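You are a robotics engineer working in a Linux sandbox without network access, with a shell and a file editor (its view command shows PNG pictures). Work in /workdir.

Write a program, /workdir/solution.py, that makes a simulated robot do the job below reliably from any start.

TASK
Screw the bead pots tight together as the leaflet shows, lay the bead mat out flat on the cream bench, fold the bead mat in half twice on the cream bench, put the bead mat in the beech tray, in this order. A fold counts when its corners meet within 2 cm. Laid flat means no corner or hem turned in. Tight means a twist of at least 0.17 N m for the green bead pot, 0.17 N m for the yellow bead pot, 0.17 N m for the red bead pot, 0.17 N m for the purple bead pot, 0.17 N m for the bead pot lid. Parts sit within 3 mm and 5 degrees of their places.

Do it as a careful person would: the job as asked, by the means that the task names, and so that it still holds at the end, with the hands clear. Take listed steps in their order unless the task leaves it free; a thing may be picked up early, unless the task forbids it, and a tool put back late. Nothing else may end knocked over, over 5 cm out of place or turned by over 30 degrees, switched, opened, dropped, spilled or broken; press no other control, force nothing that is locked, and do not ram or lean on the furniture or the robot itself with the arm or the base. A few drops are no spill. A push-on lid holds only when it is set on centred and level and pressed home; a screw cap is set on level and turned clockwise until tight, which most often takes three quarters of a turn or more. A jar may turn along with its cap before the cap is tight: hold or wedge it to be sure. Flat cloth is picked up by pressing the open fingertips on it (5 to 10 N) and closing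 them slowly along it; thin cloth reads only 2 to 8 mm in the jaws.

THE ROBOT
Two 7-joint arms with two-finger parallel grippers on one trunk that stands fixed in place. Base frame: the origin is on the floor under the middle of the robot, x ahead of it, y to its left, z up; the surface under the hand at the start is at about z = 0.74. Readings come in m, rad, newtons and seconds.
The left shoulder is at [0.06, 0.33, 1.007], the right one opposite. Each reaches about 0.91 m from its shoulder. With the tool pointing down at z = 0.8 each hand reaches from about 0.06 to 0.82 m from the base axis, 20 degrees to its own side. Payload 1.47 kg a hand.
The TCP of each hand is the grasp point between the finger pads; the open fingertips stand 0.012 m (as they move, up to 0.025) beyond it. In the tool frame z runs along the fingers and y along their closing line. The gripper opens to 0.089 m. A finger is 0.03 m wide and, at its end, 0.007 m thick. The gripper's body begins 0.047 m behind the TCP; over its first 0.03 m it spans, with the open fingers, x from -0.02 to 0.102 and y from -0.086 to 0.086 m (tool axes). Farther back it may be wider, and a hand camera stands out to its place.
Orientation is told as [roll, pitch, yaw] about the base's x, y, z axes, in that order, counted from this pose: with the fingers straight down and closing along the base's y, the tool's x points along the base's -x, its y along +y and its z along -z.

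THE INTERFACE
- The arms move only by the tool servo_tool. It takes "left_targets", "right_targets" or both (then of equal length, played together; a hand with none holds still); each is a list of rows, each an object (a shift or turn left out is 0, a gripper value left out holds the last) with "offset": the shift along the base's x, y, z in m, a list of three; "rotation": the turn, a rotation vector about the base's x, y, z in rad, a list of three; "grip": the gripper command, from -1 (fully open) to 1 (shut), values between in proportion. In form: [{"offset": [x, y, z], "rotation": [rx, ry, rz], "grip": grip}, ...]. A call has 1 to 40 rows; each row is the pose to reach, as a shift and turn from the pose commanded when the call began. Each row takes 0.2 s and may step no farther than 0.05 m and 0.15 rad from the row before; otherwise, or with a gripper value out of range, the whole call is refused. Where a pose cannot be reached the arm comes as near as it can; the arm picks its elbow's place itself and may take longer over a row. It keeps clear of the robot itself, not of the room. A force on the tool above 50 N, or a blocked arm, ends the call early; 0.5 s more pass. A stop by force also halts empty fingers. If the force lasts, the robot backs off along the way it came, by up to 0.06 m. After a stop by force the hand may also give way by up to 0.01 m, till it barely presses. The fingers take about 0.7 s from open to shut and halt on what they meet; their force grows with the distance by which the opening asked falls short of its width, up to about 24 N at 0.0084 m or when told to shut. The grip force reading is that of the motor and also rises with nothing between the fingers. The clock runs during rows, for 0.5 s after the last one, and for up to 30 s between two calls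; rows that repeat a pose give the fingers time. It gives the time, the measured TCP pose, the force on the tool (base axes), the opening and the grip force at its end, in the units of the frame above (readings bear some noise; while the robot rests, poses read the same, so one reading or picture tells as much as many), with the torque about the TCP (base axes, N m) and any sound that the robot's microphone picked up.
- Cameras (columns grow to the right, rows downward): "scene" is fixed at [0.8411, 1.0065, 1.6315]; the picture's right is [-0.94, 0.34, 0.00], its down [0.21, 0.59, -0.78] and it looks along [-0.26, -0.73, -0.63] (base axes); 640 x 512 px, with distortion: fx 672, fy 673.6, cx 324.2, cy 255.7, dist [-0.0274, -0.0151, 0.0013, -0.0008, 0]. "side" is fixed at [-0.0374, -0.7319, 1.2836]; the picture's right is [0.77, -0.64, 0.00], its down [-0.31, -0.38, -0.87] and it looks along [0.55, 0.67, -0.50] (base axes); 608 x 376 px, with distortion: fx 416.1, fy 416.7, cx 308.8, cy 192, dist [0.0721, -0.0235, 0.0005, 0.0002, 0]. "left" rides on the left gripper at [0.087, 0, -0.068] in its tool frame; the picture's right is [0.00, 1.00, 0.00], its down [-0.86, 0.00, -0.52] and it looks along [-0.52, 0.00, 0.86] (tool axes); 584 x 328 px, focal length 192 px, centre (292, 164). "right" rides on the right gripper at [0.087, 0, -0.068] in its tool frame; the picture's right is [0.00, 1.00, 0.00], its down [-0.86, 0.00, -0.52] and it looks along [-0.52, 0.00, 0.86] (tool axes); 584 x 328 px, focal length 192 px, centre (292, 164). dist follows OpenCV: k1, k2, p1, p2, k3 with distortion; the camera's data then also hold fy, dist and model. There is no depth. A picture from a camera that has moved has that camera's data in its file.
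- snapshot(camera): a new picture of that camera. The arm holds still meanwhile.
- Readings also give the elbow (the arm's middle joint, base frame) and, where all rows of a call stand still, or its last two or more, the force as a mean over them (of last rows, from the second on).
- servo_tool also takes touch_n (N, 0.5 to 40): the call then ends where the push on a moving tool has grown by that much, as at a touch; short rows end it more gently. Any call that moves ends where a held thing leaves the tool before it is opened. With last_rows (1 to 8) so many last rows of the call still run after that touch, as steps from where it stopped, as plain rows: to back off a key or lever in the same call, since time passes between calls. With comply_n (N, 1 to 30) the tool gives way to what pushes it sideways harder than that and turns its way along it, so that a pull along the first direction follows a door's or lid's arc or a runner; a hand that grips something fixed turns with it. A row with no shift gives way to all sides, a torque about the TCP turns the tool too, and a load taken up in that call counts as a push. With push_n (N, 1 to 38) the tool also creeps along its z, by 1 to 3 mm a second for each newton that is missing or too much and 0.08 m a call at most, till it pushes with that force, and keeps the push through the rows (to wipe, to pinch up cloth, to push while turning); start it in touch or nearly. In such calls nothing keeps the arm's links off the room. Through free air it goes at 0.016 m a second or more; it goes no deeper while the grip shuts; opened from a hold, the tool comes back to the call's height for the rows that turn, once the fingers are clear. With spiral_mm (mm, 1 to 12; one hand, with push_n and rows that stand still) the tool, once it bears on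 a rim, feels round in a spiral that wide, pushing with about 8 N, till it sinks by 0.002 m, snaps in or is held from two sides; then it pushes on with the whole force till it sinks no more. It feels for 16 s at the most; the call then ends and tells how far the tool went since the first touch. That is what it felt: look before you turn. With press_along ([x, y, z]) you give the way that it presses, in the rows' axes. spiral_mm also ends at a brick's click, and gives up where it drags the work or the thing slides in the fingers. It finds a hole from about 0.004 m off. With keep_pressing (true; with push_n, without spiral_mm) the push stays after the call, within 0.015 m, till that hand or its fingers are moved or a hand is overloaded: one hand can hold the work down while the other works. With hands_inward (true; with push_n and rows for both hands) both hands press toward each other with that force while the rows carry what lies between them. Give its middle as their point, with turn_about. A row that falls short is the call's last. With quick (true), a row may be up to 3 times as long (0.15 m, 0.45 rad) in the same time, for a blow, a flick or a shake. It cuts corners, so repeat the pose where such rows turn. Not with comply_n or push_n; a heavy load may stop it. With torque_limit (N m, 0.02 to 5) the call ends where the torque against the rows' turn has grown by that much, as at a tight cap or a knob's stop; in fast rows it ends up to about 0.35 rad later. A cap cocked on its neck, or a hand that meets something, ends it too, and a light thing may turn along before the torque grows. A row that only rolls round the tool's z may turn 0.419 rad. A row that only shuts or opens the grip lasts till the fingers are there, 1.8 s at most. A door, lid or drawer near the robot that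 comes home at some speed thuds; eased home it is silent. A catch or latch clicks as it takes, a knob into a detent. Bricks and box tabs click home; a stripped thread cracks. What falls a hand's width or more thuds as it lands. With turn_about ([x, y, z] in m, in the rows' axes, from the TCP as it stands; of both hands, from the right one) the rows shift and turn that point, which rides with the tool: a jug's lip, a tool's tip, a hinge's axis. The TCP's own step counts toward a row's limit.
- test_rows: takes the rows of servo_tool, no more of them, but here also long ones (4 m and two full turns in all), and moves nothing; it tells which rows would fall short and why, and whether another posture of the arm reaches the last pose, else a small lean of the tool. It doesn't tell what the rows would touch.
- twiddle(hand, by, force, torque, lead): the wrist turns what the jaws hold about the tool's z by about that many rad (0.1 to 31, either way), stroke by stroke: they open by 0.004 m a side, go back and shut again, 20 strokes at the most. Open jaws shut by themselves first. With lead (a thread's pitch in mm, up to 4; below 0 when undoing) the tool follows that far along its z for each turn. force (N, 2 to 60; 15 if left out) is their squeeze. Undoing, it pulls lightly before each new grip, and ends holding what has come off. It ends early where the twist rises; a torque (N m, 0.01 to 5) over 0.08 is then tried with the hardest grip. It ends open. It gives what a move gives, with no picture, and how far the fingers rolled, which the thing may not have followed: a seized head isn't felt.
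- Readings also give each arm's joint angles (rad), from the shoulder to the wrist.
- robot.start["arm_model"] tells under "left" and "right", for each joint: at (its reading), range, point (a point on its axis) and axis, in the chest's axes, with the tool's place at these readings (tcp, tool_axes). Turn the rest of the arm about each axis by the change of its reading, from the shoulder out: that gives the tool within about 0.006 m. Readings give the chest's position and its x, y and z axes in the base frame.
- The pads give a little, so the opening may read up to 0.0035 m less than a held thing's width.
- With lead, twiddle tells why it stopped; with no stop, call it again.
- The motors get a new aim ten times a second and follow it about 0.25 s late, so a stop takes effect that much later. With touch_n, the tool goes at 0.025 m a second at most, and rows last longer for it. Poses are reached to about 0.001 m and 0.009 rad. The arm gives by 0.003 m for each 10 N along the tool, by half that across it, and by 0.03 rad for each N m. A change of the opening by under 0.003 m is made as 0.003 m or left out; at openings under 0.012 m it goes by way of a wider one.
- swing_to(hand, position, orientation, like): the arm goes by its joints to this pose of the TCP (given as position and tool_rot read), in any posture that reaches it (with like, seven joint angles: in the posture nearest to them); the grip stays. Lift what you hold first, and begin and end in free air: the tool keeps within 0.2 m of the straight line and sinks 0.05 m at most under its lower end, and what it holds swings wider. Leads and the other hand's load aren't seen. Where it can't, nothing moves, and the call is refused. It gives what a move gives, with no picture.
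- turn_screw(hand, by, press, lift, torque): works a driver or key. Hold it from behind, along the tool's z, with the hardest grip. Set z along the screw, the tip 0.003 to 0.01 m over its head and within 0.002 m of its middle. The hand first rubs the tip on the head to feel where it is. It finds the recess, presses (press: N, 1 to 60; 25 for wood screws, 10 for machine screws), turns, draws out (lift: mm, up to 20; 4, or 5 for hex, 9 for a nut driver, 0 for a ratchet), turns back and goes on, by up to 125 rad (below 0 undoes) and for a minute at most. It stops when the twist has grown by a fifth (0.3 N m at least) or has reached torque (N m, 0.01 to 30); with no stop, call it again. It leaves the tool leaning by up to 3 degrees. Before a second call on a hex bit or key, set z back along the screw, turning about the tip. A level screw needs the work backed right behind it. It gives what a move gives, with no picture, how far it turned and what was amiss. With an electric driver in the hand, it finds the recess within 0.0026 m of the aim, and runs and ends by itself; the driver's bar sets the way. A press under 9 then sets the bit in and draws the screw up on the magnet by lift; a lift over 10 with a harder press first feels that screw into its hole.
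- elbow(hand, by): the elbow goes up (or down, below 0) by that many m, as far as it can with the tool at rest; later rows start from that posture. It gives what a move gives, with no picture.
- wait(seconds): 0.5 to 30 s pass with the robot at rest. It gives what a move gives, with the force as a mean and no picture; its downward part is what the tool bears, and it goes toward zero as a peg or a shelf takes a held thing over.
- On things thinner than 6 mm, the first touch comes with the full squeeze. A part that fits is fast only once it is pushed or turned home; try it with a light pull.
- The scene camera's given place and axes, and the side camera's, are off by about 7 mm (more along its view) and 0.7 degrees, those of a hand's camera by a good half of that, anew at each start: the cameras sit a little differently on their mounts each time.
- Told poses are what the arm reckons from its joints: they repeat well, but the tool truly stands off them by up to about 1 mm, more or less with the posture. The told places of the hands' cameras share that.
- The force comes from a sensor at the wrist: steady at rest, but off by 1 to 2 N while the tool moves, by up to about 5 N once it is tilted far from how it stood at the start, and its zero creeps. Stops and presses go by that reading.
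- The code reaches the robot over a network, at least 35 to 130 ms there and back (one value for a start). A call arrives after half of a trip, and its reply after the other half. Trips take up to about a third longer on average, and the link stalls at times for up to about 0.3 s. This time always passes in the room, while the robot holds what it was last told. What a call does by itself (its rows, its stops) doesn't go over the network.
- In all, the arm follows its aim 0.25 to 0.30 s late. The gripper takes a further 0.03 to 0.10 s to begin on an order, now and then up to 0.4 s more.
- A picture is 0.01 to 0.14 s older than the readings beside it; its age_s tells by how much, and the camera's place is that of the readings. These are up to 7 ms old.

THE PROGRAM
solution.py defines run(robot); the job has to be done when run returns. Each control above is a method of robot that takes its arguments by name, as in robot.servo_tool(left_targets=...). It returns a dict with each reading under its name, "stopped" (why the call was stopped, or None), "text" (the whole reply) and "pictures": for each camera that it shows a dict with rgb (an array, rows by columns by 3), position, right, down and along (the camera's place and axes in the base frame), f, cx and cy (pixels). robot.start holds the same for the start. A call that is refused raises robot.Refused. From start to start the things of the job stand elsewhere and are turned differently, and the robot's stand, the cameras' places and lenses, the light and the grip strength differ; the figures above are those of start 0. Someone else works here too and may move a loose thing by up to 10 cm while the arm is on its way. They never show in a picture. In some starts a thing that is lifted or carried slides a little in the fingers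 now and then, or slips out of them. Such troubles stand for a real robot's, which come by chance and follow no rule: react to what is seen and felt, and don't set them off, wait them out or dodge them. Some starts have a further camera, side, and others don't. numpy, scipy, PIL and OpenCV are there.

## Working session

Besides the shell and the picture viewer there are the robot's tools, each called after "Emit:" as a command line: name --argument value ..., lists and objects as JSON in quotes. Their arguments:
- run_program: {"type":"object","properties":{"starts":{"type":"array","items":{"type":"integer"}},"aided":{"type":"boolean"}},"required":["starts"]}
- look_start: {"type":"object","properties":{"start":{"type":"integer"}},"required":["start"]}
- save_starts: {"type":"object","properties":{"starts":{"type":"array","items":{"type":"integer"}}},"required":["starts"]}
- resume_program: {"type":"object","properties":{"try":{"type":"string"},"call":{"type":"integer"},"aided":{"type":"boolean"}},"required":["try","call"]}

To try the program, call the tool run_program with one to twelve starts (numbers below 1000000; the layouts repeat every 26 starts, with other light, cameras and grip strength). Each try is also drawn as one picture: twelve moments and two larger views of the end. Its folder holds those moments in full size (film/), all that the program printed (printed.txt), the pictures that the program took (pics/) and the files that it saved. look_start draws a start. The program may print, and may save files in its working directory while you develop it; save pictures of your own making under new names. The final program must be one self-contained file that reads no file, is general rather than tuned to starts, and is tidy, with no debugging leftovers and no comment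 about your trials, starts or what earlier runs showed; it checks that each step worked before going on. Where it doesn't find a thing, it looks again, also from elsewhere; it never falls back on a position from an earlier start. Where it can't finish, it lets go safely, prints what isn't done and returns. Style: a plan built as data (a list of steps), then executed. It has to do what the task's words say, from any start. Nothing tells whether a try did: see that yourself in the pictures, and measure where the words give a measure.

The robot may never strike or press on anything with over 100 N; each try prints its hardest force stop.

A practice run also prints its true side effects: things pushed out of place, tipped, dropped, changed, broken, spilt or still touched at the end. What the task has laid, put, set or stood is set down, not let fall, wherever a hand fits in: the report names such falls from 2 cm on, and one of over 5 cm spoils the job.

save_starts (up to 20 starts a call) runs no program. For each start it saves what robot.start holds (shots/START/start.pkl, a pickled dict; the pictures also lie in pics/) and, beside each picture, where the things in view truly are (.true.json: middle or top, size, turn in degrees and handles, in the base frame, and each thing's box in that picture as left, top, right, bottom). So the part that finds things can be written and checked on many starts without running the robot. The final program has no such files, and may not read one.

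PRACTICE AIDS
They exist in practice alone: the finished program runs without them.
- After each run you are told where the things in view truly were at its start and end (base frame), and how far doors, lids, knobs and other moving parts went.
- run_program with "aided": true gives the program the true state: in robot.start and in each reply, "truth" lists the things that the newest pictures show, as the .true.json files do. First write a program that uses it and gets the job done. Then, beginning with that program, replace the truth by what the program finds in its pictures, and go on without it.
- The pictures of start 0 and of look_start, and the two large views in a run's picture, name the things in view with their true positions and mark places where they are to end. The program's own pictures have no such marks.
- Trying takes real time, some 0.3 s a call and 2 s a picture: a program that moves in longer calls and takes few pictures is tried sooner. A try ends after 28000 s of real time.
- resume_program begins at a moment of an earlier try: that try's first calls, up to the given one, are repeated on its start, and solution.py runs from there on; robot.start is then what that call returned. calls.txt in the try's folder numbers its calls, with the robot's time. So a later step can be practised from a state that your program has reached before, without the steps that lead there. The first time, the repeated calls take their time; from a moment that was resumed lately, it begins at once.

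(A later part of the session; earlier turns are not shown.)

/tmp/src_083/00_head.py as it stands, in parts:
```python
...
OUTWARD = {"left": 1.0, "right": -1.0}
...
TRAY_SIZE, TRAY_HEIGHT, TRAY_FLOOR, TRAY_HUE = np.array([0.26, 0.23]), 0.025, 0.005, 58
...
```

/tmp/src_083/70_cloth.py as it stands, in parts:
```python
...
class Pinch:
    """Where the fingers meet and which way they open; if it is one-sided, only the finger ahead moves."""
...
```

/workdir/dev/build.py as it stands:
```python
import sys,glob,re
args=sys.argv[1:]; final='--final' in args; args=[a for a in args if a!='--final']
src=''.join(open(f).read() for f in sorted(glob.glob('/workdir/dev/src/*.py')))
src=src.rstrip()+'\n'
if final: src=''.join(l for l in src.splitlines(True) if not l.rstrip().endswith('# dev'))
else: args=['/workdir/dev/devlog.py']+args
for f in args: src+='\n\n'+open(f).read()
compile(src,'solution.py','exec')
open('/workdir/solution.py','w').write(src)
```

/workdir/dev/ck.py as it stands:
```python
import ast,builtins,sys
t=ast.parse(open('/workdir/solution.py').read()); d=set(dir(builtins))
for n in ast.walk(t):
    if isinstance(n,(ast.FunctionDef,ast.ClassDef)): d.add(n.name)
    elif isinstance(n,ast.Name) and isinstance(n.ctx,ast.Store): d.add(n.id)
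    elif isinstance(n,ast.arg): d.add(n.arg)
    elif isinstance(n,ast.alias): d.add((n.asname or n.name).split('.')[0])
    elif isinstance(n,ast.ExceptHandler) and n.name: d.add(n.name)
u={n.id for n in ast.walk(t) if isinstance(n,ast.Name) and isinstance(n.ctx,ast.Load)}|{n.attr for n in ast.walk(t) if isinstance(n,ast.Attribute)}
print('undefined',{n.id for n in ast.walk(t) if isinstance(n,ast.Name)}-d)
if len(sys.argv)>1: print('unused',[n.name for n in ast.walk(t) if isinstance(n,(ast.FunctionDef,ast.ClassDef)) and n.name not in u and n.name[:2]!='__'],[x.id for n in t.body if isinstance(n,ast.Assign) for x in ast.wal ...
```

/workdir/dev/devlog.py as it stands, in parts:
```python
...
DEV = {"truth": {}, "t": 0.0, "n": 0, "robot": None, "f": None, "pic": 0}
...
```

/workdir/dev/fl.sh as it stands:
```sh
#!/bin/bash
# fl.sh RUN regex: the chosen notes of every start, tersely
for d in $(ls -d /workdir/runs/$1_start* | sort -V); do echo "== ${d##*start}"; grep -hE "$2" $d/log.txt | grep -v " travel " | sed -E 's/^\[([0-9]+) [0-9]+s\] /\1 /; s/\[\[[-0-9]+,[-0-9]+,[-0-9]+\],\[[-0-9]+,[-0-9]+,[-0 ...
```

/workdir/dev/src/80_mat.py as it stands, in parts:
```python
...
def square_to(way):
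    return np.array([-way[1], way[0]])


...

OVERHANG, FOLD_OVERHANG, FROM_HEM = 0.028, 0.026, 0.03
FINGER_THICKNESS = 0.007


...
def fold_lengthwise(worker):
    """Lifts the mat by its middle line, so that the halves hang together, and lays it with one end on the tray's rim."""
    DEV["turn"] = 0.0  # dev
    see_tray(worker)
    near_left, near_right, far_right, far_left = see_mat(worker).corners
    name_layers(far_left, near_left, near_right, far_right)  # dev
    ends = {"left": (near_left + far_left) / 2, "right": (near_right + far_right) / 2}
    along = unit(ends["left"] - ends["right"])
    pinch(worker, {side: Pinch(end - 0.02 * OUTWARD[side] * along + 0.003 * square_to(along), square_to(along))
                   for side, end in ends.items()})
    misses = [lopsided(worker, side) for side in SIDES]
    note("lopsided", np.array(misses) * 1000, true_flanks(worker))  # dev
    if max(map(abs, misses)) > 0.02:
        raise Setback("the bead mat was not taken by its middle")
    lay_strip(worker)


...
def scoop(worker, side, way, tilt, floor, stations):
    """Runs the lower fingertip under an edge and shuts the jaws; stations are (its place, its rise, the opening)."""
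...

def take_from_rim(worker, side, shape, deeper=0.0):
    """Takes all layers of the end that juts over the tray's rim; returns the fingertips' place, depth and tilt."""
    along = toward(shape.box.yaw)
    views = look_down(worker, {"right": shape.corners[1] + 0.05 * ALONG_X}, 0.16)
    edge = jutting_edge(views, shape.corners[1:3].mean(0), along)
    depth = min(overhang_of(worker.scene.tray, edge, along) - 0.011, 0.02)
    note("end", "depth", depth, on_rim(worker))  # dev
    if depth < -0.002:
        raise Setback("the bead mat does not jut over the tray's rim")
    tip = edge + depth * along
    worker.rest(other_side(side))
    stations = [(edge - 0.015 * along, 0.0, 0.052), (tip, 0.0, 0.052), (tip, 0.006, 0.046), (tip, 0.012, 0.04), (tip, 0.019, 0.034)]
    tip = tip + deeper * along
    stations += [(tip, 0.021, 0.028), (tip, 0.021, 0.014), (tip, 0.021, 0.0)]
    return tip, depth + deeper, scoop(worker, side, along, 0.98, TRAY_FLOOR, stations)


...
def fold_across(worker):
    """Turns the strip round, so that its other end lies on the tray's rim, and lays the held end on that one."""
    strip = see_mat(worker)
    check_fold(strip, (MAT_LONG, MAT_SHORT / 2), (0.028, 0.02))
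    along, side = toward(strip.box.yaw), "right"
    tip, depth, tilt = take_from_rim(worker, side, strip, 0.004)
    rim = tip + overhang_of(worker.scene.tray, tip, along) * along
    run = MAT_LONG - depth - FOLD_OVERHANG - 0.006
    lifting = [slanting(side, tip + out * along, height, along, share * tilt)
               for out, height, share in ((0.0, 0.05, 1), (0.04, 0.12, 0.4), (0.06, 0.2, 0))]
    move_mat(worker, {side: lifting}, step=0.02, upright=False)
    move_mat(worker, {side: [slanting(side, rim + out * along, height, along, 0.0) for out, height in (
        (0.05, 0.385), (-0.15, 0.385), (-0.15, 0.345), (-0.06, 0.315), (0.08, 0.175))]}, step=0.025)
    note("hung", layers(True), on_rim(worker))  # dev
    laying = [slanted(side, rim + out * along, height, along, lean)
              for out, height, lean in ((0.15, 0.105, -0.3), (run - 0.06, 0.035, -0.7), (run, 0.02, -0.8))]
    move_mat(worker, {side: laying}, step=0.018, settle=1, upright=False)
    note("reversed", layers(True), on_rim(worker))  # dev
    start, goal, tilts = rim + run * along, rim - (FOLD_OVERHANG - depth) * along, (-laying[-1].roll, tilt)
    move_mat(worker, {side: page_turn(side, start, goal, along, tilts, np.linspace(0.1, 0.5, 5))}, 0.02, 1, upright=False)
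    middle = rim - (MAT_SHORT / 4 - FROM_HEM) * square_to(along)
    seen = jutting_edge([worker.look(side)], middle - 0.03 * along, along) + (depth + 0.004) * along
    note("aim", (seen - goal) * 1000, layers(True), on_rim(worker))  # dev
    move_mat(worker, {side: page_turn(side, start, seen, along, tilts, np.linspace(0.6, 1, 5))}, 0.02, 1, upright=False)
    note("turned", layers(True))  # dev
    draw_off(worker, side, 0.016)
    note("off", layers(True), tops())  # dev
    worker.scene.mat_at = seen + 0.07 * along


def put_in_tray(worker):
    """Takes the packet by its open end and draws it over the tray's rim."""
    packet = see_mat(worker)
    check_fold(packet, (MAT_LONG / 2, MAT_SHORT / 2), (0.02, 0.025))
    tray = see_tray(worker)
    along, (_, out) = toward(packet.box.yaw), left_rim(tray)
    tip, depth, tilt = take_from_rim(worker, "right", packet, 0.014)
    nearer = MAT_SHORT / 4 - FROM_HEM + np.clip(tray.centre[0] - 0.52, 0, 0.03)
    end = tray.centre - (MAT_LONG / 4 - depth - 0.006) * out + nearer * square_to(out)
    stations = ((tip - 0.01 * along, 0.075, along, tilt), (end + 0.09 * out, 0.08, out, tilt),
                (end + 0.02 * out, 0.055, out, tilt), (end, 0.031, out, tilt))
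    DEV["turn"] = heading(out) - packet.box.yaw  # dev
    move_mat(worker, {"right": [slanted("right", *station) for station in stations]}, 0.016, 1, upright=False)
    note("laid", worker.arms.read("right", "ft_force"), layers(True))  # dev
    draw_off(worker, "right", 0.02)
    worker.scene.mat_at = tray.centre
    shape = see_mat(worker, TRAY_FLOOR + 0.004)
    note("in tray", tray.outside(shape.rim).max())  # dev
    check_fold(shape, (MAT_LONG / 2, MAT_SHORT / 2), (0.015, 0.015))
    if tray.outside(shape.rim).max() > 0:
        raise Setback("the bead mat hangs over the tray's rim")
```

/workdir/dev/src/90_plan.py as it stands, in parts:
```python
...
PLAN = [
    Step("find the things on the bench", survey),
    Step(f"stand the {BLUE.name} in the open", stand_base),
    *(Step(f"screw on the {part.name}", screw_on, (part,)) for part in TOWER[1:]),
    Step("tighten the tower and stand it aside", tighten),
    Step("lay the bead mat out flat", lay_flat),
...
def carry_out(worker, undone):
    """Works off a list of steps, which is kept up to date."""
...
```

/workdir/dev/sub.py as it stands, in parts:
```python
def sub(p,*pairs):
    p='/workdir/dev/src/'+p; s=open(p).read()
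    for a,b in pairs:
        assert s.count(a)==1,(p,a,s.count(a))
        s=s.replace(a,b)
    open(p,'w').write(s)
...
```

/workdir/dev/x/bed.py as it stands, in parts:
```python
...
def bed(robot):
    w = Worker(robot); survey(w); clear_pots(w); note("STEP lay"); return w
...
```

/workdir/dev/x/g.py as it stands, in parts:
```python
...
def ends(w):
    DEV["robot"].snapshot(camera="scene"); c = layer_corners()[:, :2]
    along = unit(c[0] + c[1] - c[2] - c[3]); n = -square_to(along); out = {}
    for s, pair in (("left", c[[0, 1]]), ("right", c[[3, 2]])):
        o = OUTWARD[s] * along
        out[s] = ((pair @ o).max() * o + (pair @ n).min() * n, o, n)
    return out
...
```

View /workdir/view/s.png

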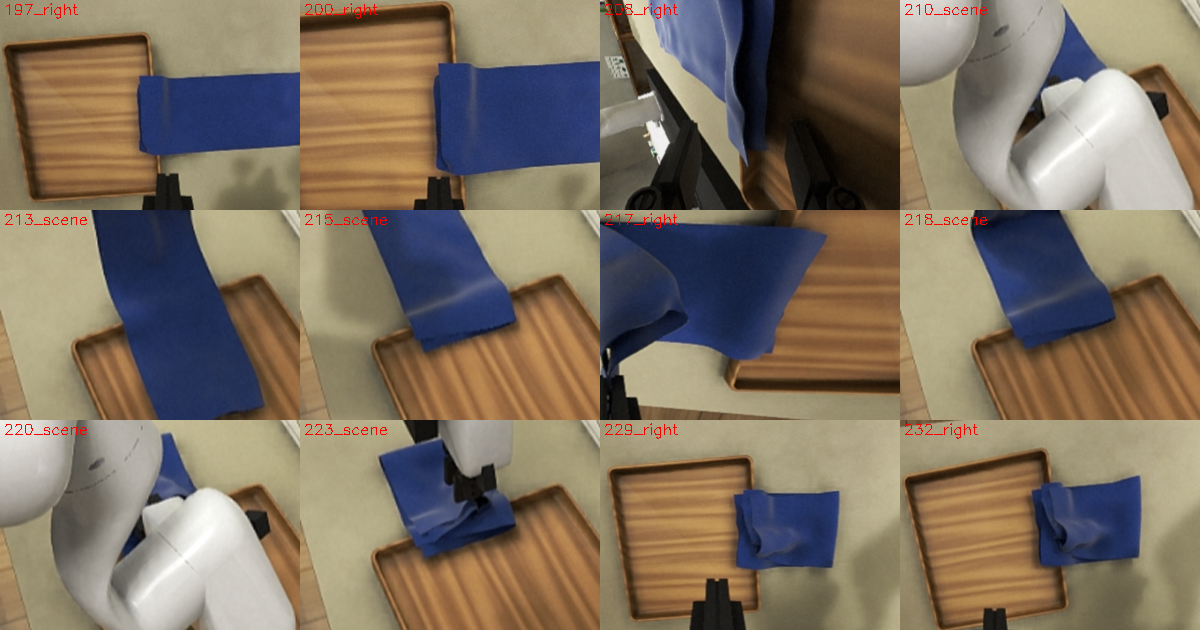

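```bash
cd /workdir/dev; cat > /tmp/e.py <<'EOF'
from sub import *
sub('80_mat.py', ('0.028, 0.026, 0.03', '0.029, 0.027, 0.041'),
 ('def take_from_rim(worker, side, shape, deeper=0.0):', 'def take_from_rim(worker, side, shape):'),
 ('''    stations = [(edge - 0.015 * along, 0.0, 0.052), (tip, 0.0, 0.052), (tip, 0.006, 0.046), (tip, 0.012, 0.04), (tip, 0.019, 0.034)]
    tip = tip + deeper * along
    stations += [(tip, 0.021, 0.028), (tip, 0.021, 0.014), (tip, 0.021, 0.0)]
    return tip, depth + deeper, scoop(worker, side, along, 0.98, TRAY_FLOOR, stations)
''', '''    closing = ((0.0, 0.052), (0.006, 0.04), (0.011, 0.027), (0.014, 0.014), (0.015, 0.0))
    return tip, depth, scoop(worker, side, along, 0.98, TRAY_FLOOR,
                             [(edge - 0.015 * along, *closing[0]), *((tip, *stage) for stage in closing)])
'''),
 ('take_from_rim(worker, side, strip, 0.004)', 'take_from_rim(worker, side, strip)'),
 ('take_from_rim(worker, "right", packet, 0.014)', 'take_from_rim(worker, "right", packet)'),
 ('edge, along) - 0.011, 0.02)', 'edge, along) - 0.0105, 0.024)'),
 ('(depth + 0.004) * along', '(depth + 0.002) * along'),
 ('depth - 0.006) * out', 'depth - 0.001) * out'),
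 ('''Pinch(end - 0.02 * OUTWARD[side] * along + 0.003 * square_to(along), square_to(along))
                   for side, end in ends.items()})''', '''Pinch(end - 0.02 * OUTWARD[side] * along + SHORT_OF_MIDDLE[side] * square_to(along), square_to(along))
                   for side, end in ends.items()})'''),
 ('FINGER_THICKNESS = 0.007\n', 'SHORT_OF_MIDDLE = {"left": 0.0035, "right": 0.0055}\nFINGER_THICKNESS = 0.007\n'))
EOF
PYTHONPATH=. python3 /tmp/e.py; cat > x/mix.py <<'EOF'
def MAIN(robot):
    DEV["cap"] = 760
    w = bed(robot)
    while True:
        carry_out(w, PLAN[-4:])
        if DEV["t"] > 450: break
EOF
cp -r src /tmp/src_088; python3 build.py x/bed.py x/mix.py; python3 ck.py; for r in 075 077 078 080; do for d in /workdir/runs/${r}_start*; do echo -n "${d##*start}:$(grep -m1 'STEP fold the bead mat once' $d/log.txt | sed -E 's/^\[[0-9]+ ([0-9]+)s.*/\1/') "; done; echo; done
```

```text
undefined set()
0:634 12:537 13:399 17:374 2:293 22:376 23:413 3:285 4:674 6:311 7:606 9: 
11:275 12: 13:361 17: 18: 19:270 2:458 22: 23:612 3:645 6: 8:276 
0:643 10: 13: 14:437 19:273 20:267 21:649 23:287 25:301 3:728 5:392 7: 
1: 10: 11:266 14:653 16:308 17:495 18: 2:353 3:274 4:470 7:546 9:792 
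```

```bash
cd /workdir/dev; sed -i 's/760/640/; s/> 450/> 380/' x/mix.py; python3 build.py x/bed.py x/mix.py; python3 ck.py
```

```text
undefined set()
```

Emit:
run_program --starts '[2,3,5,6,8,13,16,17,19,20,23,25]' --aided true

```text
start 2: the program ran to its end; ended at 642 s after 302 calls; force stops 1, the hardest at 50 N; side effects: bm mat is still touched; picture: runs/088_start2/film.png
truly, at the start (base frame, m): blue bead pot middle [0.668, 0.109, 0.756], turned 114.0 degrees; green bead pot middle [0.621, -0.128, 0.756], turned 78.0 degrees; yellow bead pot middle [0.643, 0.021, 0.756], turned -63.0 degrees; red bead pot middle [0.664, 0.211, 0.756], turned -163.0 degrees; purple bead pot middle [0.708, -0.067, 0.756], turned -142.0 degrees; bead pot lid middle [0.889, 0.181, 0.747], turned 157.0 degrees; bead mat middle [0.476, 0.213, 0.756], its own corners [[0.436, 0.335, 0.76], [0.511, 0.237, 0.75], [0.395, 0.079, 0.746], [0.574, 0.27, 0.741]], 35% lying open; cream bench top [0.687, -0.09, 0.74], turned -90.0 degrees; beech tray top [0.605, -0.342, 0.745], turned -82.0 degrees
truly, at the end (base frame, m): blue bead pot middle [0.577, 0.485, 0.756], turned 109.0 degrees; green bead pot middle [0.63, -0.664, 0.756], turned 98.0 degrees; yellow bead pot middle [0.702, 0.484, 0.756], turned -29.0 degrees; red bead pot middle [0.639, 0.483, 0.755], turned 47.0 degrees; purple bead pot middle [0.756, -0.093, 0.767], turned 65.0 degrees; bead pot lid middle [0.719, 0.448, 0.761], turned 101.0 degrees; bead mat middle [0.555, -0.086, 0.749], its own corners [[0.495, 0.074, 0.774], [0.5, -0.248, 0.782], [0.502, -0.262, 0.771], [0.484, 0.077, 0.767]], 49% lying open; cream bench top [0.687, -0.09, 0.74], turned -90.0 degrees;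 beech tray top [0.605, -0.341, 0.745], turned -82.0 degrees; bead pot leaflet middle [0.869, -0.098, 0.873], turned -90.0 degrees; beech tray middle [0.605, -0.341, 0.752], turned -82.0 degrees
RuntimeError: dev time cap

start 3: the program ran to its end; ended at 643 s after 297 calls; force stops 2, the hardest at 50 N; side effects: bm mat is still touched; picture: runs/088_start3/film.png
truly, at the start (base frame, m): blue bead pot middle [0.586, -0.075, 0.756], turned -98.0 degrees; green bead pot middle [0.694, -0.182, 0.756], turned -168.0 degrees; yellow bead pot middle [0.716, -0.08, 0.756], turned 20.0 degrees; red bead pot middle [0.596, -0.255, 0.756], turned -42.0 degrees; purple bead pot middle [0.69, -0.378, 0.756], turned -164.0 degrees; bead pot lid middle [0.71, 0.155, 0.747], turned -143.0 degrees; bead mat middle [0.479, 0.052, 0.755], its own corners [[0.543, 0.172, 0.741], [0.522, 0.071, 0.741], [0.475, 0.009, 0.767], [0.555, 0.026, 0.741]], 28% lying open; cream bench top [0.687, -0.19, 0.74], turned -90.0 degrees; beech tray top [0.642, -0.579, 0.745], turned -73.0 degrees
truly, at the end (base frame, m): blue bead pot middle [0.728, 0.386, 0.756], turned -115.0 degrees; green bead pot middle [0.444, -0.766, 0.756], turned -171.0 degrees; yellow bead pot middle [0.52, -0.709, 0.756], turned -33.0 degrees; red bead pot middle [0.564, -0.765, 0.756], turned -81.0 degrees; purple bead pot middle [0.502, -0.767, 0.756], turned -164.0 degrees; bead pot lid middle [0.659, 0.388, 0.747], turned -139.0 degrees; bead mat middle [0.541, 0.237, 0.755], its own corners [[0.503, 0.201, 0.766], [0.569, 0.091, 0.743], [0.57, 0.112, 0.772], [0.543, 0.374, 0.77]], 23% lying open; cream bench top [0.687, -0.19, 0.74], turned -90.0 degrees; beech tray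 top [0.645, -0.581, 0.745], turned -72.0 degrees; bead pot leaflet middle [0.881, -0.19, 0.873], turned -90.0 degrees
RuntimeError: dev time cap

start 5: the program ran to its end; ended at 523 s after 276 calls; force stops 2, the hardest at 50 N; side effects: none; picture: runs/088_start5/film.png
truly, at the start (base frame, m): blue bead pot middle [0.638, 0.153, 0.756], turned -109.0 degrees; green bead pot middle [0.578, -0.086, 0.756], turned -146.0 degrees; yellow bead pot middle [0.689, 0.062, 0.756], turned -84.0 degrees; red bead pot middle [0.68, -0.05, 0.756], turned 56.0 degrees; purple bead pot middle [0.627, -0.207, 0.756], turned 16.0 degrees; bead pot lid middle [0.676, 0.235, 0.747], turned -96.0 degrees; bead mat middle [0.501, 0.263, 0.758], its own corners [[0.486, 0.387, 0.765], [0.543, 0.294, 0.741], [0.506, 0.221, 0.778], [0.516, 0.294, 0.783]], 24% lying open; cream bench top [0.687, -0.04, 0.74], turned -90.0 degrees; beech tray top [0.54, -0.404, 0.745], turned -82.0 degrees; beech tray middle [0.54, -0.404, 0.752], turned -82.0 degrees
truly, at the end (base frame, m): blue bead pot middle [0.692, 0.543, 0.756], turned -117.0 degrees; green bead pot middle [0.663, -0.61, 0.756], turned -135.0 degrees; yellow bead pot middle [0.565, 0.541, 0.756], turned -84.0 degrees; red bead pot middle [0.54, -0.613, 0.756], turned 56.0 degrees; purple bead pot middle [0.6, -0.609, 0.756], turned 12.0 degrees; bead pot lid middle [0.636, 0.548, 0.747], turned -103.0 degrees; bead mat middle [0.513, -0.416, 0.751], its own corners [[0.468, -0.513, 0.747], [0.47, -0.499, 0.749], [0.46, -0.494, 0.748], [0.492, -0.498, 0.746]], 27% lying open; cream bench top [0.687, -0.04, 0.74], turned -90.0 degrees; beech tray top [0.54, -0.407, 0.745], turned -82.0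 degrees; beech tray middle [0.54, -0.407, 0.752], turned -82.0 degrees; bead pot leaflet middle [0.863, -0.074, 0.873], turned -95.0 degrees

start 6: the program ran to its end; ended at 641 s after 321 calls; force stops 1, the hardest at 50 N; side effects: bm mat is still touched; picture: runs/088_start6/film.png
truly, at the start (base frame, m): blue bead pot middle [0.617, 0.024, 0.756], turned -98.0 degrees; green bead pot middle [0.53, -0.075, 0.756], turned -45.0 degrees; yellow bead pot middle [0.623, 0.273, 0.756], turned -58.0 degrees; red bead pot middle [0.6, 0.109, 0.756], turned -76.0 degrees; purple bead pot middle [0.619, -0.123, 0.756], turned -105.0 degrees; bead pot lid middle [0.51, 0.072, 0.747], turned -37.0 degrees; bead mat middle [0.411, 0.301, 0.756], its own corners [[0.393, 0.424, 0.759], [0.455, 0.324, 0.745], [0.415, 0.253, 0.768], [0.493, 0.348, 0.741]], 28% lying open; cream bench top [0.587, -0.04, 0.74], turned -90.0 degrees; beech tray top [0.518, -0.37, 0.745], turned -101.0 degrees; bead pot leaflet middle [0.781, -0.04, 0.873], turned -90.0 degrees; beech tray middle [0.518, -0.37, 0.752], turned -101.0 degrees
truly, at the end (base frame, m): blue bead pot middle [0.57, 0.536, 0.756], turned -136.0 degrees; green bead pot middle [0.658, -0.616, 0.756], turned -116.0 degrees; yellow bead pot middle [0.706, 0.476, 0.756], turned -63.0 degrees; red bead pot middle [0.638, 0.535, 0.756], turned -80.0 degrees; purple bead pot middle [0.595, -0.614, 0.756], turned -151.0 degrees; bead pot lid middle [0.69, 0.535, 0.747], turned -17.0 degrees; bead mat middle [0.374, 0.223, 0.748], its own corners [[0.437, 0.357, 0.77], [0.397, 0.105, 0.766], [0.348, 0.064, 0.74], [0.303, 0.239, 0.741]], 37% lying open; cream bench top [0.587, -0.04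, 0.74], turned -90.0 degrees; beech tray top [0.518, -0.372, 0.745], turned -101.0 degrees; bead pot leaflet middle [0.781, -0.04, 0.873], turned -90.0 degrees
Laying the bead mat out again: the bead mat does not jut over the tray's rim.
RuntimeError: dev time cap

start 8: the program ran to its end; ended at 641 s after 317 calls; force stops 1, the hardest at 50 N; side effects: none; picture: runs/088_start8/film.png
truly, at the start (base frame, m): blue bead pot middle [0.589, -0.109, 0.756], turned -90.0 degrees; green bead pot middle [0.447, 0.023, 0.756], turned 141.0 degrees; yellow bead pot middle [0.595, 0.112, 0.756], turned 94.0 degrees; red bead pot middle [0.685, 0.299, 0.756], turned -110.0 degrees; purple bead pot middle [0.6, -0.199, 0.756], turned 6.0 degrees; bead pot lid middle [0.547, -0.022, 0.747], turned 167.0 degrees; bead mat middle [0.498, 0.227, 0.758], its own corners [[0.525, 0.357, 0.741], [0.528, 0.238, 0.754], [0.513, 0.171, 0.786], [0.573, 0.285, 0.741]], 29% lying open; cream bench top [0.587, -0.04, 0.74], turned -90.0 degrees; beech tray top [0.439, -0.409, 0.745], turned -82.0 degrees; beech tray middle [0.439, -0.409, 0.752], turned -82.0 degrees; bead pot leaflet middle [0.781, -0.04, 0.873], turned -90.0 degrees
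truly, at the end (base frame, m): blue bead pot middle [0.602, -0.616, 0.756], turned -88.0 degrees; green bead pot middle [0.693, 0.535, 0.756], turned 127.0 degrees; yellow bead pot middle [0.635, 0.538, 0.756], turned 62.0 degrees; red bead pot middle [0.578, 0.543, 0.756], turned -106.0 degrees; purple bead pot middle [0.534, -0.618, 0.756], turned 4.0 degrees; bead pot lid middle [0.655, -0.616, 0.747], turned 131.0 degrees; bead mat middle [0.466, -0.235, 0.759], its own corners [[0.415, -0.323, 0.753], [0.438, -0.318, 0.77], [0.372, -0.207, 0.741], [0.433, -0.354, 0.746]], 27% lying open; cream bench top [0.587, -0.04, 0.74], turned -90.0 degrees; beech tray top [0.439, -0.406, 0.745], turned -82.0 degrees; beech tray middle [0.439, -0.406, 0.752], turned -82.0 degrees; bead pot leaflet middle [0.781, -0.04, 0.873], turned -90.0 degrees
Laying the bead mat out again: the bead mat does not lie on the tray's rim.
Laying the bead mat out again: the corners of the fold do not meet.
RuntimeError: dev time cap

start 13: the program ran to its end; ended at 480 s after 255 calls; force stops 0; side effects: none; picture: runs/088_start13/film.png
truly, at the start (base frame, m): blue bead pot middle [0.735, -0.088, 0.756], turned 75.0 degrees; green bead pot middle [0.569, -0.136, 0.756], turned -124.0 degrees; yellow bead pot middle [0.681, 0.145, 0.756], turned -92.0 degrees; red bead pot middle [0.738, -0.28, 0.756], turned 175.0 degrees; purple bead pot middle [0.599, -0.248, 0.756], turned 120.0 degrees; bead pot lid middle [0.646, 0.037, 0.747], turned 33.0 degrees; bead mat middle [0.51, 0.161, 0.758], its own corners [[0.494, 0.287, 0.765], [0.547, 0.178, 0.745], [0.504, 0.123, 0.776], [0.55, 0.215, 0.762]], 25% lying open; cream bench top [0.687, -0.14,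 0.74], turned -90.0 degrees; beech tray top [0.617, -0.514, 0.745], turned -94.0 degrees
truly, at the end (base frame, m): blue bead pot middle [0.624, -0.674, 0.756], turned 10.0 degrees; green bead pot middle [0.596, -0.726, 0.756], turned -99.0 degrees; yellow bead pot middle [0.658, 0.342, 0.756], turned -54.0 degrees; red bead pot middle [0.471, -0.728, 0.756], turned 111.0 degrees; purple bead pot middle [0.535, -0.731, 0.756], turned 117.0 degrees; bead pot lid middle [0.715, 0.424, 0.747], turned 93.0 degrees; bead mat middle [0.593, -0.537, 0.749], its own corners [[0.535, -0.622, 0.746], [0.531, -0.614, 0.752], [0.528, -0.623, 0.749], [0.536, -0.619, 0.748]], 26% lying open; cream bench top [0.687, -0.14, 0.74], turned -90.0 degrees; beech tray top [0.621, -0.525, 0.745], turned -92.0 degrees; beech tray middle [0.621, -0.525, 0.752], turned -92.0 degrees

start 16: the program ran to its end; ended at 641 s after 316 calls; force stops 3, the hardest at 50 N; side effects: none; picture: runs/088_start16/film.png
truly, at the start (base frame, m): blue bead pot middle [0.664, -0.137, 0.756], turned 163.0 degrees; green bead pot middle [0.52, -0.099, 0.756], turned -95.0 degrees; yellow bead pot middle [0.66, 0.162, 0.756], turned -26.0 degrees; red bead pot middle [0.63, -0.049, 0.756], turned 18.0 degrees; purple bead pot middle [0.538, -0.189, 0.756], turned 140.0 degrees; bead pot lid middle [0.559, 0.27, 0.747], turned -177.0 degrees; bead mat middle [0.424, 0.183, 0.758], its own corners [[0.401, 0.303, 0.748], [0.463, 0.201, 0.751], [0.431, 0.128, 0.774], [0.511, 0.208, 0.741]], 25% lying open; cream bench top [0.637, -0.09, 0.74], turned -90.0 degrees; beech tray top [0.613, -0.479, 0.745], turned -93.0 degrees
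truly, at the end (base frame, m): blue bead pot middle [0.454, -0.655, 0.756], turned 115.0 degrees; green bead pot middle [0.64, -0.655, 0.756], turned -82.0 degrees; yellow bead pot middle [0.641, 0.496, 0.756], turned -20.0 degrees; red bead pot middle [0.52, -0.659, 0.756], turned 17.0 degrees; purple bead pot middle [0.58, -0.656, 0.756], turned 136.0 degrees; bead pot lid middle [0.7, 0.496, 0.747], turned -167.0 degrees; bead mat middle [0.46, 0.012, 0.744], its own corners [[0.401, 0.161, 0.745], [0.359, -0.173, 0.741], [0.605, -0.149, 0.741], [0.539, 0.132, 0.744]], 87% lying open; cream bench top [0.637, -0.09, 0.74], turned -90.0 degrees; beech tray top [0.613, -0.479, 0.745], turned -93.0 degrees; bead pot leaflet middle [0.817, -0.09, 0.873], turned -89.0 degrees; beech tray middle [0.613, -0.479, 0.752], turned -93.0 degrees
RuntimeError: dev time cap

start 17: the program ran to its end; ended at 420 s after 213 calls; force stops 3, the hardest at 50 N; side effects: none; picture: runs/088_start17/film.png
truly, at the start (base frame, m): blue bead pot middle [0.623, 0.126, 0.756], turned 9.0 degrees; green bead pot middle [0.586, -0.302, 0.756], turned 84.0 degrees; yellow bead pot middle [0.566, -0.129, 0.756], turned 167.0 degrees; red bead pot middle [0.578, -0.002, 0.756], turned -123.0 degrees; purple bead pot middle [0.546, -0.222, 0.756], turned -15.0 degrees; bead pot lid middle [0.605, 0.204, 0.747], turned -147.0 degrees; bead mat middle [0.41, 0.077, 0.756], its own corners [[0.451, 0.189, 0.747], [0.455, 0.076, 0.752], [0.368, 0.045, 0.775], [0.509, 0.097, 0.741]], 29% lying open; cream bench top [0.587, -0.14, 0.74], turned -90.0 degrees; beech tray top [0.554, -0.531, 0.745], turned -96.0 degrees; bead pot leaflet middle [0.781, -0.14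, 0.873], turned -90.0 degrees
truly, at the end (base frame, m): blue bead pot middle [0.591, 0.441, 0.756], turned 6.0 degrees; green bead pot middle [0.478, -0.722, 0.756], turned 77.0 degrees; yellow bead pot middle [0.544, -0.713, 0.756], turned 171.0 degrees; red bead pot middle [0.714, 0.439, 0.756], turned -86.0 degrees; purple bead pot middle [0.604, -0.71, 0.756], turned -8.0 degrees; bead pot lid middle [0.645, 0.439, 0.747], turned -130.0 degrees; bead mat middle [0.521, -0.538, 0.75], its own corners [[0.459, -0.614, 0.746], [0.452, -0.615, 0.749], [0.457, -0.633, 0.749], [0.457, -0.604, 0.748]], 28% lying open; cream bench top [0.587, -0.14, 0.74], turned -90.0 degrees; beech tray top [0.556, -0.537, 0.745], turned -94.0 degrees; beech tray middle [0.556, -0.537, 0.752], turned -94.0 degrees

start 19: the program ran to its end; ended at 640 s after 333 calls; force stops 0; side effects: bm mat is still touched; picture: runs/088_start19/film.png
truly, at the start (base frame, m): blue bead pot middle [0.461, -0.171, 0.756], turned 96.0 degrees; green bead pot middle [0.57, -0.153, 0.756], turned 47.0 degrees; yellow bead pot middle [0.586, 0.099, 0.756], turned 69.0 degrees; red bead pot middle [0.616, 0.021, 0.756], turned -76.0 degrees; purple bead pot middle [0.506, -0.058, 0.756], turned 168.0 degrees; bead pot lid middle [0.756, 0.263, 0.747], turned -169.0 degrees; bead mat middle [0.471, 0.231, 0.756], its own corners [[0.511, 0.368, 0.742], [0.507, 0.243, 0.75], [0.47, 0.18, 0.767], [0.555, 0.252, 0.741]], 30% lying open; cream bench top [0.587, -0.04, 0.74], turned -90.0 degrees; beech tray top [0.456, -0.407, 0.745], turned -104.0 degrees; beech tray middle [0.456, -0.407, 0.752], turned -104.0 degrees; bead pot leaflet middle [0.781, -0.04,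 0.873], turned -90.0 degrees
truly, at the end (base frame, m): blue bead pot middle [0.668, -0.61, 0.756], turned 115.0 degrees; green bead pot middle [0.541, -0.61, 0.756], turned 51.0 degrees; yellow bead pot middle [0.691, 0.538, 0.756], turned 27.0 degrees; red bead pot middle [0.634, 0.542, 0.756], turned -70.0 degrees; purple bead pot middle [0.609, -0.612, 0.756], turned 170.0 degrees; bead pot lid middle [0.567, 0.538, 0.747], turned -124.0 degrees; bead mat middle [0.441, 0.087, 0.752], its own corners [[0.46, 0.096, 0.749], [0.465, 0.14, 0.741], [0.436, -0.004, 0.741], [0.473, -0.08, 0.741]], 40% lying open; cream bench top [0.587, -0.04, 0.74], turned -90.0 degrees; beech tray top [0.456, -0.41, 0.745], turned -104.0 degrees; beech tray middle [0.456, -0.41, 0.752], turned -104.0 degrees; bead pot leaflet middle [0.781, -0.04, 0.873], turned -90.0 degrees
Laying the bead mat out again: the corners of the fold do not meet.
RuntimeError: dev time cap

start 20: the program ran to its end; ended at 641 s after 363 calls; force stops 0; side effects: bm mat is still touched; picture: runs/088_start20/film.png
truly, at the start (base frame, m): blue bead pot middle [0.553, -0.218, 0.756], turned -86.0 degrees; green bead pot middle [0.517, -0.31, 0.756], turned 134.0 degrees; yellow bead pot middle [0.531, 0.025, 0.756], turned -3.0 degrees; red bead pot middle [0.55, 0.105, 0.756], turned -178.0 degrees; purple bead pot middle [0.58, -0.079, 0.756], turned -8.0 degrees; bead pot lid middle [0.706, 0.143, 0.747], turned -128.0 degrees; bead mat middle [0.41, 0.183, 0.759], its own corners [[0.41, 0.293, 0.762], [0.457, 0.189, 0.75], [0.412, 0.139, 0.769], [0.491, 0.211, 0.741]], 25% lying open; cream bench top [0.587, -0.14, 0.74], turned -90.0 degrees; beech tray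 top [0.474, -0.503, 0.745], turned -102.0 degrees; beech tray middle [0.474, -0.503, 0.752], turned -102.0 degrees
truly, at the end (base frame, m): blue bead pot middle [0.527, -0.743, 0.756], turned -78.0 degrees; green bead pot middle [0.591, -0.73, 0.756], turned 137.0 degrees; yellow bead pot middle [0.723, 0.42, 0.756], turned -25.0 degrees; red bead pot middle [0.658, 0.422, 0.756], turned -159.0 degrees; purple bead pot middle [0.62, -0.68, 0.756], turned -9.0 degrees; bead pot lid middle [0.596, 0.429, 0.747], turned -96.0 degrees; bead mat middle [0.352, 0.005, 0.917], its own corners [[0.328, 0.18, 0.812], [0.339, -0.165, 0.817], [0.399, -0.152, 0.975], [0.396, 0.151, 0.985]], 26% lying open; cream bench top [0.587, -0.14, 0.74], turned -90.0 degrees; beech tray top [0.474, -0.503, 0.745], turned -102.0 degrees; bead pot leaflet middle [0.772, -0.121, 0.873], turned -91.0 degrees
RuntimeError: dev time cap

start 23: the program ran to its end; ended at 641 s after 345 calls; force stops 3, the hardest at 50 N; side effects: bm mat is still touched; picture: runs/088_start23/film.png
truly, at the start (base frame, m): blue bead pot middle [0.55, -0.062, 0.756], turned 51.0 degrees; green bead pot middle [0.633, -0.023, 0.756], turned 21.0 degrees; yellow bead pot middle [0.603, 0.06, 0.756], turned -82.0 degrees; red bead pot middle [0.647, -0.124, 0.756], turned 78.0 degrees; purple bead pot middle [0.734, -0.186, 0.756], turned 19.0 degrees; bead pot lid middle [0.697, 0.23, 0.747], turned -74.0 degrees; bead mat middle [0.516, 0.267, 0.757], its own corners [[0.55, 0.408, 0.746], [0.554, 0.275, 0.741], [0.507, 0.217, 0.78], [0.601, 0.283, 0.741]], 31% lying open; cream bench top [0.687, -0.04, 0.74], turned -90.0 degrees; beech tray top [0.589, -0.41, 0.745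], turned -74.0 degrees; beech tray middle [0.589, -0.41, 0.752], turned -74.0 degrees
truly, at the end (base frame, m): blue bead pot middle [0.694, 0.532, 0.756], turned 96.0 degrees; green bead pot middle [0.659, -0.623, 0.756], turned -9.0 degrees; yellow bead pot middle [0.644, 0.531, 0.756], turned -86.0 degrees; red bead pot middle [0.595, -0.621, 0.756], turned 81.0 degrees; purple bead pot middle [0.534, -0.622, 0.756], turned -69.0 degrees; bead pot lid middle [0.568, 0.531, 0.747], turned -76.0 degrees; bead mat middle [0.588, 0.011, 0.743], its own corners [[0.477, -0.163, 0.753], [0.467, 0.187, 0.741], [0.7, 0.155, 0.745], [0.693, -0.134, 0.752]], 90% lying open; cream bench top [0.687, -0.04, 0.74], turned -90.0 degrees; beech tray top [0.589, -0.41, 0.745], turned -74.0 degrees; bead pot leaflet middle [0.879, -0.066, 0.873], turned -90.0 degrees; beech tray middle [0.589, -0.41, 0.752], turned -74.0 degrees
RuntimeError: dev time cap

start 25: the program ran to its end; ended at 641 s after 343 calls; force stops 1, the hardest at 50 N; side effects: bm mat is still touched; picture: runs/088_start25/film.png
truly, at the start (base frame, m): blue bead pot middle [0.416, -0.099, 0.756], turned -55.0 degrees; green bead pot middle [0.575, -0.136, 0.756], turned -139.0 degrees; yellow bead pot middle [0.595, 0.097, 0.756], turned -75.0 degrees; red bead pot middle [0.497, -0.035, 0.756], turned 76.0 degrees; purple bead pot middle [0.571, -0.228, 0.756], turned -40.0 degrees; bead pot lid middle [0.577, 0.188, 0.747], turned 52.0 degrees; bead mat middle [0.386, 0.121, 0.758], its own corners [[0.367, 0.241, 0.749], [0.424, 0.151, 0.741], [0.396, 0.066, 0.78], [0.485, 0.148, 0.741]], 26% lying open; cream bench top [0.587, -0.09, 0.74], turned -90.0 degrees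; beech tray top [0.446, -0.437, 0.745], turned -97.0 degrees; bead pot leaflet middle [0.763, -0.165, 0.873], turned -88.0 degrees; beech tray middle [0.446, -0.437, 0.752], turned -97.0 degrees
truly, at the end (base frame, m): blue bead pot middle [0.634, -0.659, 0.756], turned -47.0 degrees; green bead pot middle [0.513, -0.664, 0.756], turned -135.0 degrees; yellow bead pot middle [0.639, 0.491, 0.756], turned -77.0 degrees; red bead pot middle [0.575, -0.662, 0.756], turned 81.0 degrees; purple bead pot middle [0.659, -0.607, 0.756], turned -43.0 degrees; bead pot lid middle [0.701, 0.489, 0.747], turned 85.0 degrees; bead mat middle [0.5, -0.11, 0.757], its own corners [[0.481, -0.008, 0.741], [0.557, -0.119, 0.741], [0.454, -0.132, 0.745], [0.478, 0.001, 0.741]], 29% lying open; cream bench top [0.587, -0.09, 0.74], turned -90.0 degrees; beech tray top [0.446, -0.44, 0.745], turned -97.0 degrees; bead pot leaflet middle [0.763, -0.165, 0.873], turned -88.0 degrees; beech tray middle [0.446, -0.44, 0.752], turned -97.0 degrees
Laying the bead mat out again: the corners of the fold do not meet.
RuntimeError: dev time cap
```

```bash
cd /workdir/dev; ./fl.sh 088 'folded\?|scooped|SETBACK|off Q|reversed|aim|end depth|in tray|TROUBLE' 125 | sed -E 's/scooped right [-0-9.]+ /sc /; s/\[[-0-9. ]+\] (L|Q)/\1/; s/(aim \[[-0-9. ]+\]).*/\1/'
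```

```text
== 2
283 folded? [0.6 6.2] -3 0.505 5 L[-1,5,7]R[-12,2,16] GAP 20
286 end depth 0.0113 rim b23/19 t19/35
296 sc 0.0027 L[-1,5,7]R[-12,6,5] rim b18/35 t10/40
== 3
== 5
223 folded? [-3.5 9.7] -4 0.498 7 L[6,-3,15]R[-5,0,6] GAP 16
226 end depth 0.0119 rim b22/15 t22/21
235 sc 0.0031 L[6,-3,15]R[-15,18,4] rim b20/25 t0/29
240 reversed L[23,9,-17]R[-12,-3,-16] rim b21/28 t16/11
243 aim Q[[23,4,-19],[26,168,104],[45,154,112]] rim 15/14 16/33 -129/145 -146/137
248 off Q[[19,9,-19],[-5,24,-3],[5,10,2]] top 56
252 folded? [ 5. 17.] 1 0.262 8 Q[[19,9,-19],[-5,24,-3],[5,10,2]] GAP 33
258 end depth 0.0153 rim 19/11 25/30 16/32 1/27
267 sc 0.0053 Q[[27,16,-11],[-5,10,-1],[6,7,-1]] rim 3/27 15/38 9/37 5/37
274 in tray -0.0145
274 folded? [5.4 8.1] 0 0.262 11 Q[[26,12,-1],[-5,20,1],[4,14,2]] GAP 32
== 6
225 folded? [6. 8.5] -3 0.502 11 L[21,8,0]R[3,11,-2] GAP 22
228 end depth -0.0012 rim b9/46 t-3/44
238 sc 0.0027 L[21,8,0]R[7,13,8] rim b20/35 t6/43
243 reversed L[1,-1,1]R[6,1,-14] rim b0/35 t1/36
246 aim Q[[1,-1,1],[20,152,108],[15,134,114]] rim 2/33 1/32 -132/146 -151/140
251 off Q[[1,-2,1],[9,-2,22],[3,-12,19]] top 52
257 folded? [-13.2 8.7] 4 0.231 6 Q[[1,-2,1],[9,-2,22],[3,-12,19]] GAP 24
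263 end depth -0.0028 rim -3/31 -5/30 5/49 -4/52
263 SETBACK the bead mat does not jut over the tray's rim
== 8
153 folded? [ 3.1 13. ] -1 0.518 4 L[-5,4,3]R[-10,3,12] GAP 16
156 end depth 0.0157 rim b32/16 t28/28
165 sc 0.0029 L[-5,4,3]R[-11,2,-3] rim b9/33 t6/30
170 reversed L[-18,3,-25]R[-9,-2,-11] rim b37/37 t32/12
172 SETBACK the bead mat does not lie on the tray's rim
281 folded? [-0.1 12.7] -3 0.506 5 L[-6,-1,3]R[-3,0,12] GAP 12
284 end depth 0.0182 rim b28/15 t28/27
293 sc 0.002 L[-6,-1,3]R[1,-13,25] rim b7/7 t20/32
298 reversed L[-17,32,4]R[49,136,21] rim b63/6 t28/10
301 aim Q[[-18,31,6],[-31,206,141],[-83,207,6]] rim 27/12 60/6 -155/12 -147/147
306 off Q[[-18,31,7],[5,36,24],[-61,147,-5]] top 45
310 folded? [19.6 28.1] 2 0.282 24 Q[[-18,31,7],[5,36,24],[-61,147,-5]] GAP 159
310 SETBACK the corners of the fold do not meet
== 13
203 folded? [15.3 10.4] -1 0.524 12 L[-1,6,3]R[2,8,9] GAP 12
206 end depth 0.0179 rim b35/17 t27/26
215 sc 0.0027 L[-1,6,3]R[3,9,0] rim b24/35 t15/35
220 reversed L[1,-1,-16]R[4,-5,-12] rim b35/28 t36/12
223 aim Q[[-1,-9,-12],[-1,161,104],[-3,159,114]] rim 27/27 18/39 -139/153 -141/143
228 off Q[[-1,-7,-12],[-5,4,3],[-7,-5,5]] top 45
232 folded? [-1. 19.] 3 0.27 5 Q[[-1,-7,-12],[-5,4,3],[-7,-5,5]] GAP 19
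238 end depth 0.0014 rim 17/27 10/39 15/44 6/42
246 sc 0.0044 Q[[-1,-3,1],[-4,4,2],[-7,-4,5]] rim 19/34 16/33 20/38 12/35
253 in tray -0.008
253 folded? [3.9 4.9] 1 0.263 5 Q[[-1,-3,-2],[-5,5,4],[-8,-4,1]] GAP 11
== 16
== 17
162 folded? [20.2 11.9] -17 0.539 16 L[16,11,2]R[-2,16,0] GAP 20
165 end depth 0.0051 rim b21/38 t5/38
173 sc 0.0027 L[16,11,2]R[-1,12,-1] rim b22/34 t10/33
178 reversed L[-4,-18,-21]R[-2,-2,-14] rim b9/43 t28/22
181 aim Q[[-3,-23,-6],[14,142,100],[16,135,113]] rim 19/32 -3/38 -139/151 -146/138
186 off Q[[2,-13,-1],[-2,-12,9],[0,-28,13]] top 61
190 folded? [11.9 18.3] 5 0.276 10 Q[[2,-13,-1],[-2,-12,9],[0,-28,13]] GAP 31
196 end depth 0.0104 rim 13/33 1/34 28/47 13/43
204 sc 0.004 Q[[2,-9,5],[-3,-11,10],[0,-25,17]] rim 15/32 6/27 31/44 18/37
211 in tray -0.0072
211 folded? [10. 9.6] 6 0.268 7 Q[[2,-10,-2],[-5,-11,1],[-1,-29,1]] GAP 29
== 19
263 folded? [10.6 9.7] -1 0.515 17 L[20,6,-2]R[0,10,29] GAP 31
266 end depth 0.0144 rim b31/11 t21/40
276 sc 0.0026 L[20,6,-2]R[4,12,16] rim b18/28 t5/44
281 reversed L[1,-1,-9]R[-6,7,-29] rim b40/19 t41/10
284 aim Q[[-1,-4,-7],[-7,211,-28],[8,158,95]] rim 36/29 31/36 -123/131 -172/8
289 off Q[[1,-4,-2],[-21,116,-19],[2,1,9]] top 46
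293 folded? [43.6 32.9] 11 0.306 26 Q[[1,-4,-2],[-21,116,-19],[2,1,9]] GAP 123
293 SETBACK the corners of the fold do not meet
== 20
== 23
== 25
266 folded? [7.5 9.7] -9 0.518 10 L[-6,-12,10]R[6,-4,0] GAP 17
269 end depth 0.0104 rim b25/18 t28/18
279 sc 0.0027 L[-6,-12,10]R[3,-5,14] rim b22/29 t27/43
284 reversed L[-5,0,-14]R[4,10,1] rim b16/45 t16/31
287 aim Q[[-6,-1,-11],[15,141,116],[11,135,105]] rim 0/31 -1/42 -136/147 -143/158
292 off Q[[-5,10,-9],[-12,-8,1],[-11,-6,0]] top 47
296 folded? [ 0.5 16.6] 8 0.27 8 Q[[-5,10,-9],[-12,-8,1],[-11,-6,0]] GAP 22
302 end depth 0.0012 rim -1/24 8/33 15/33 17/34
311 sc 0.0032 Q[[-4,12,-6],[-13,-6,0],[-12,-4,-1]] rim 0/24 11/30 16/29 18/30
319 in tray -0.0038
319 folded? [35.3 5.3] 3 0.279 17 Q[[37,199,18],[-15,-4,1],[-14,-5,0]] GAP 211
319 SETBACK the corners of the fold do not meet
```

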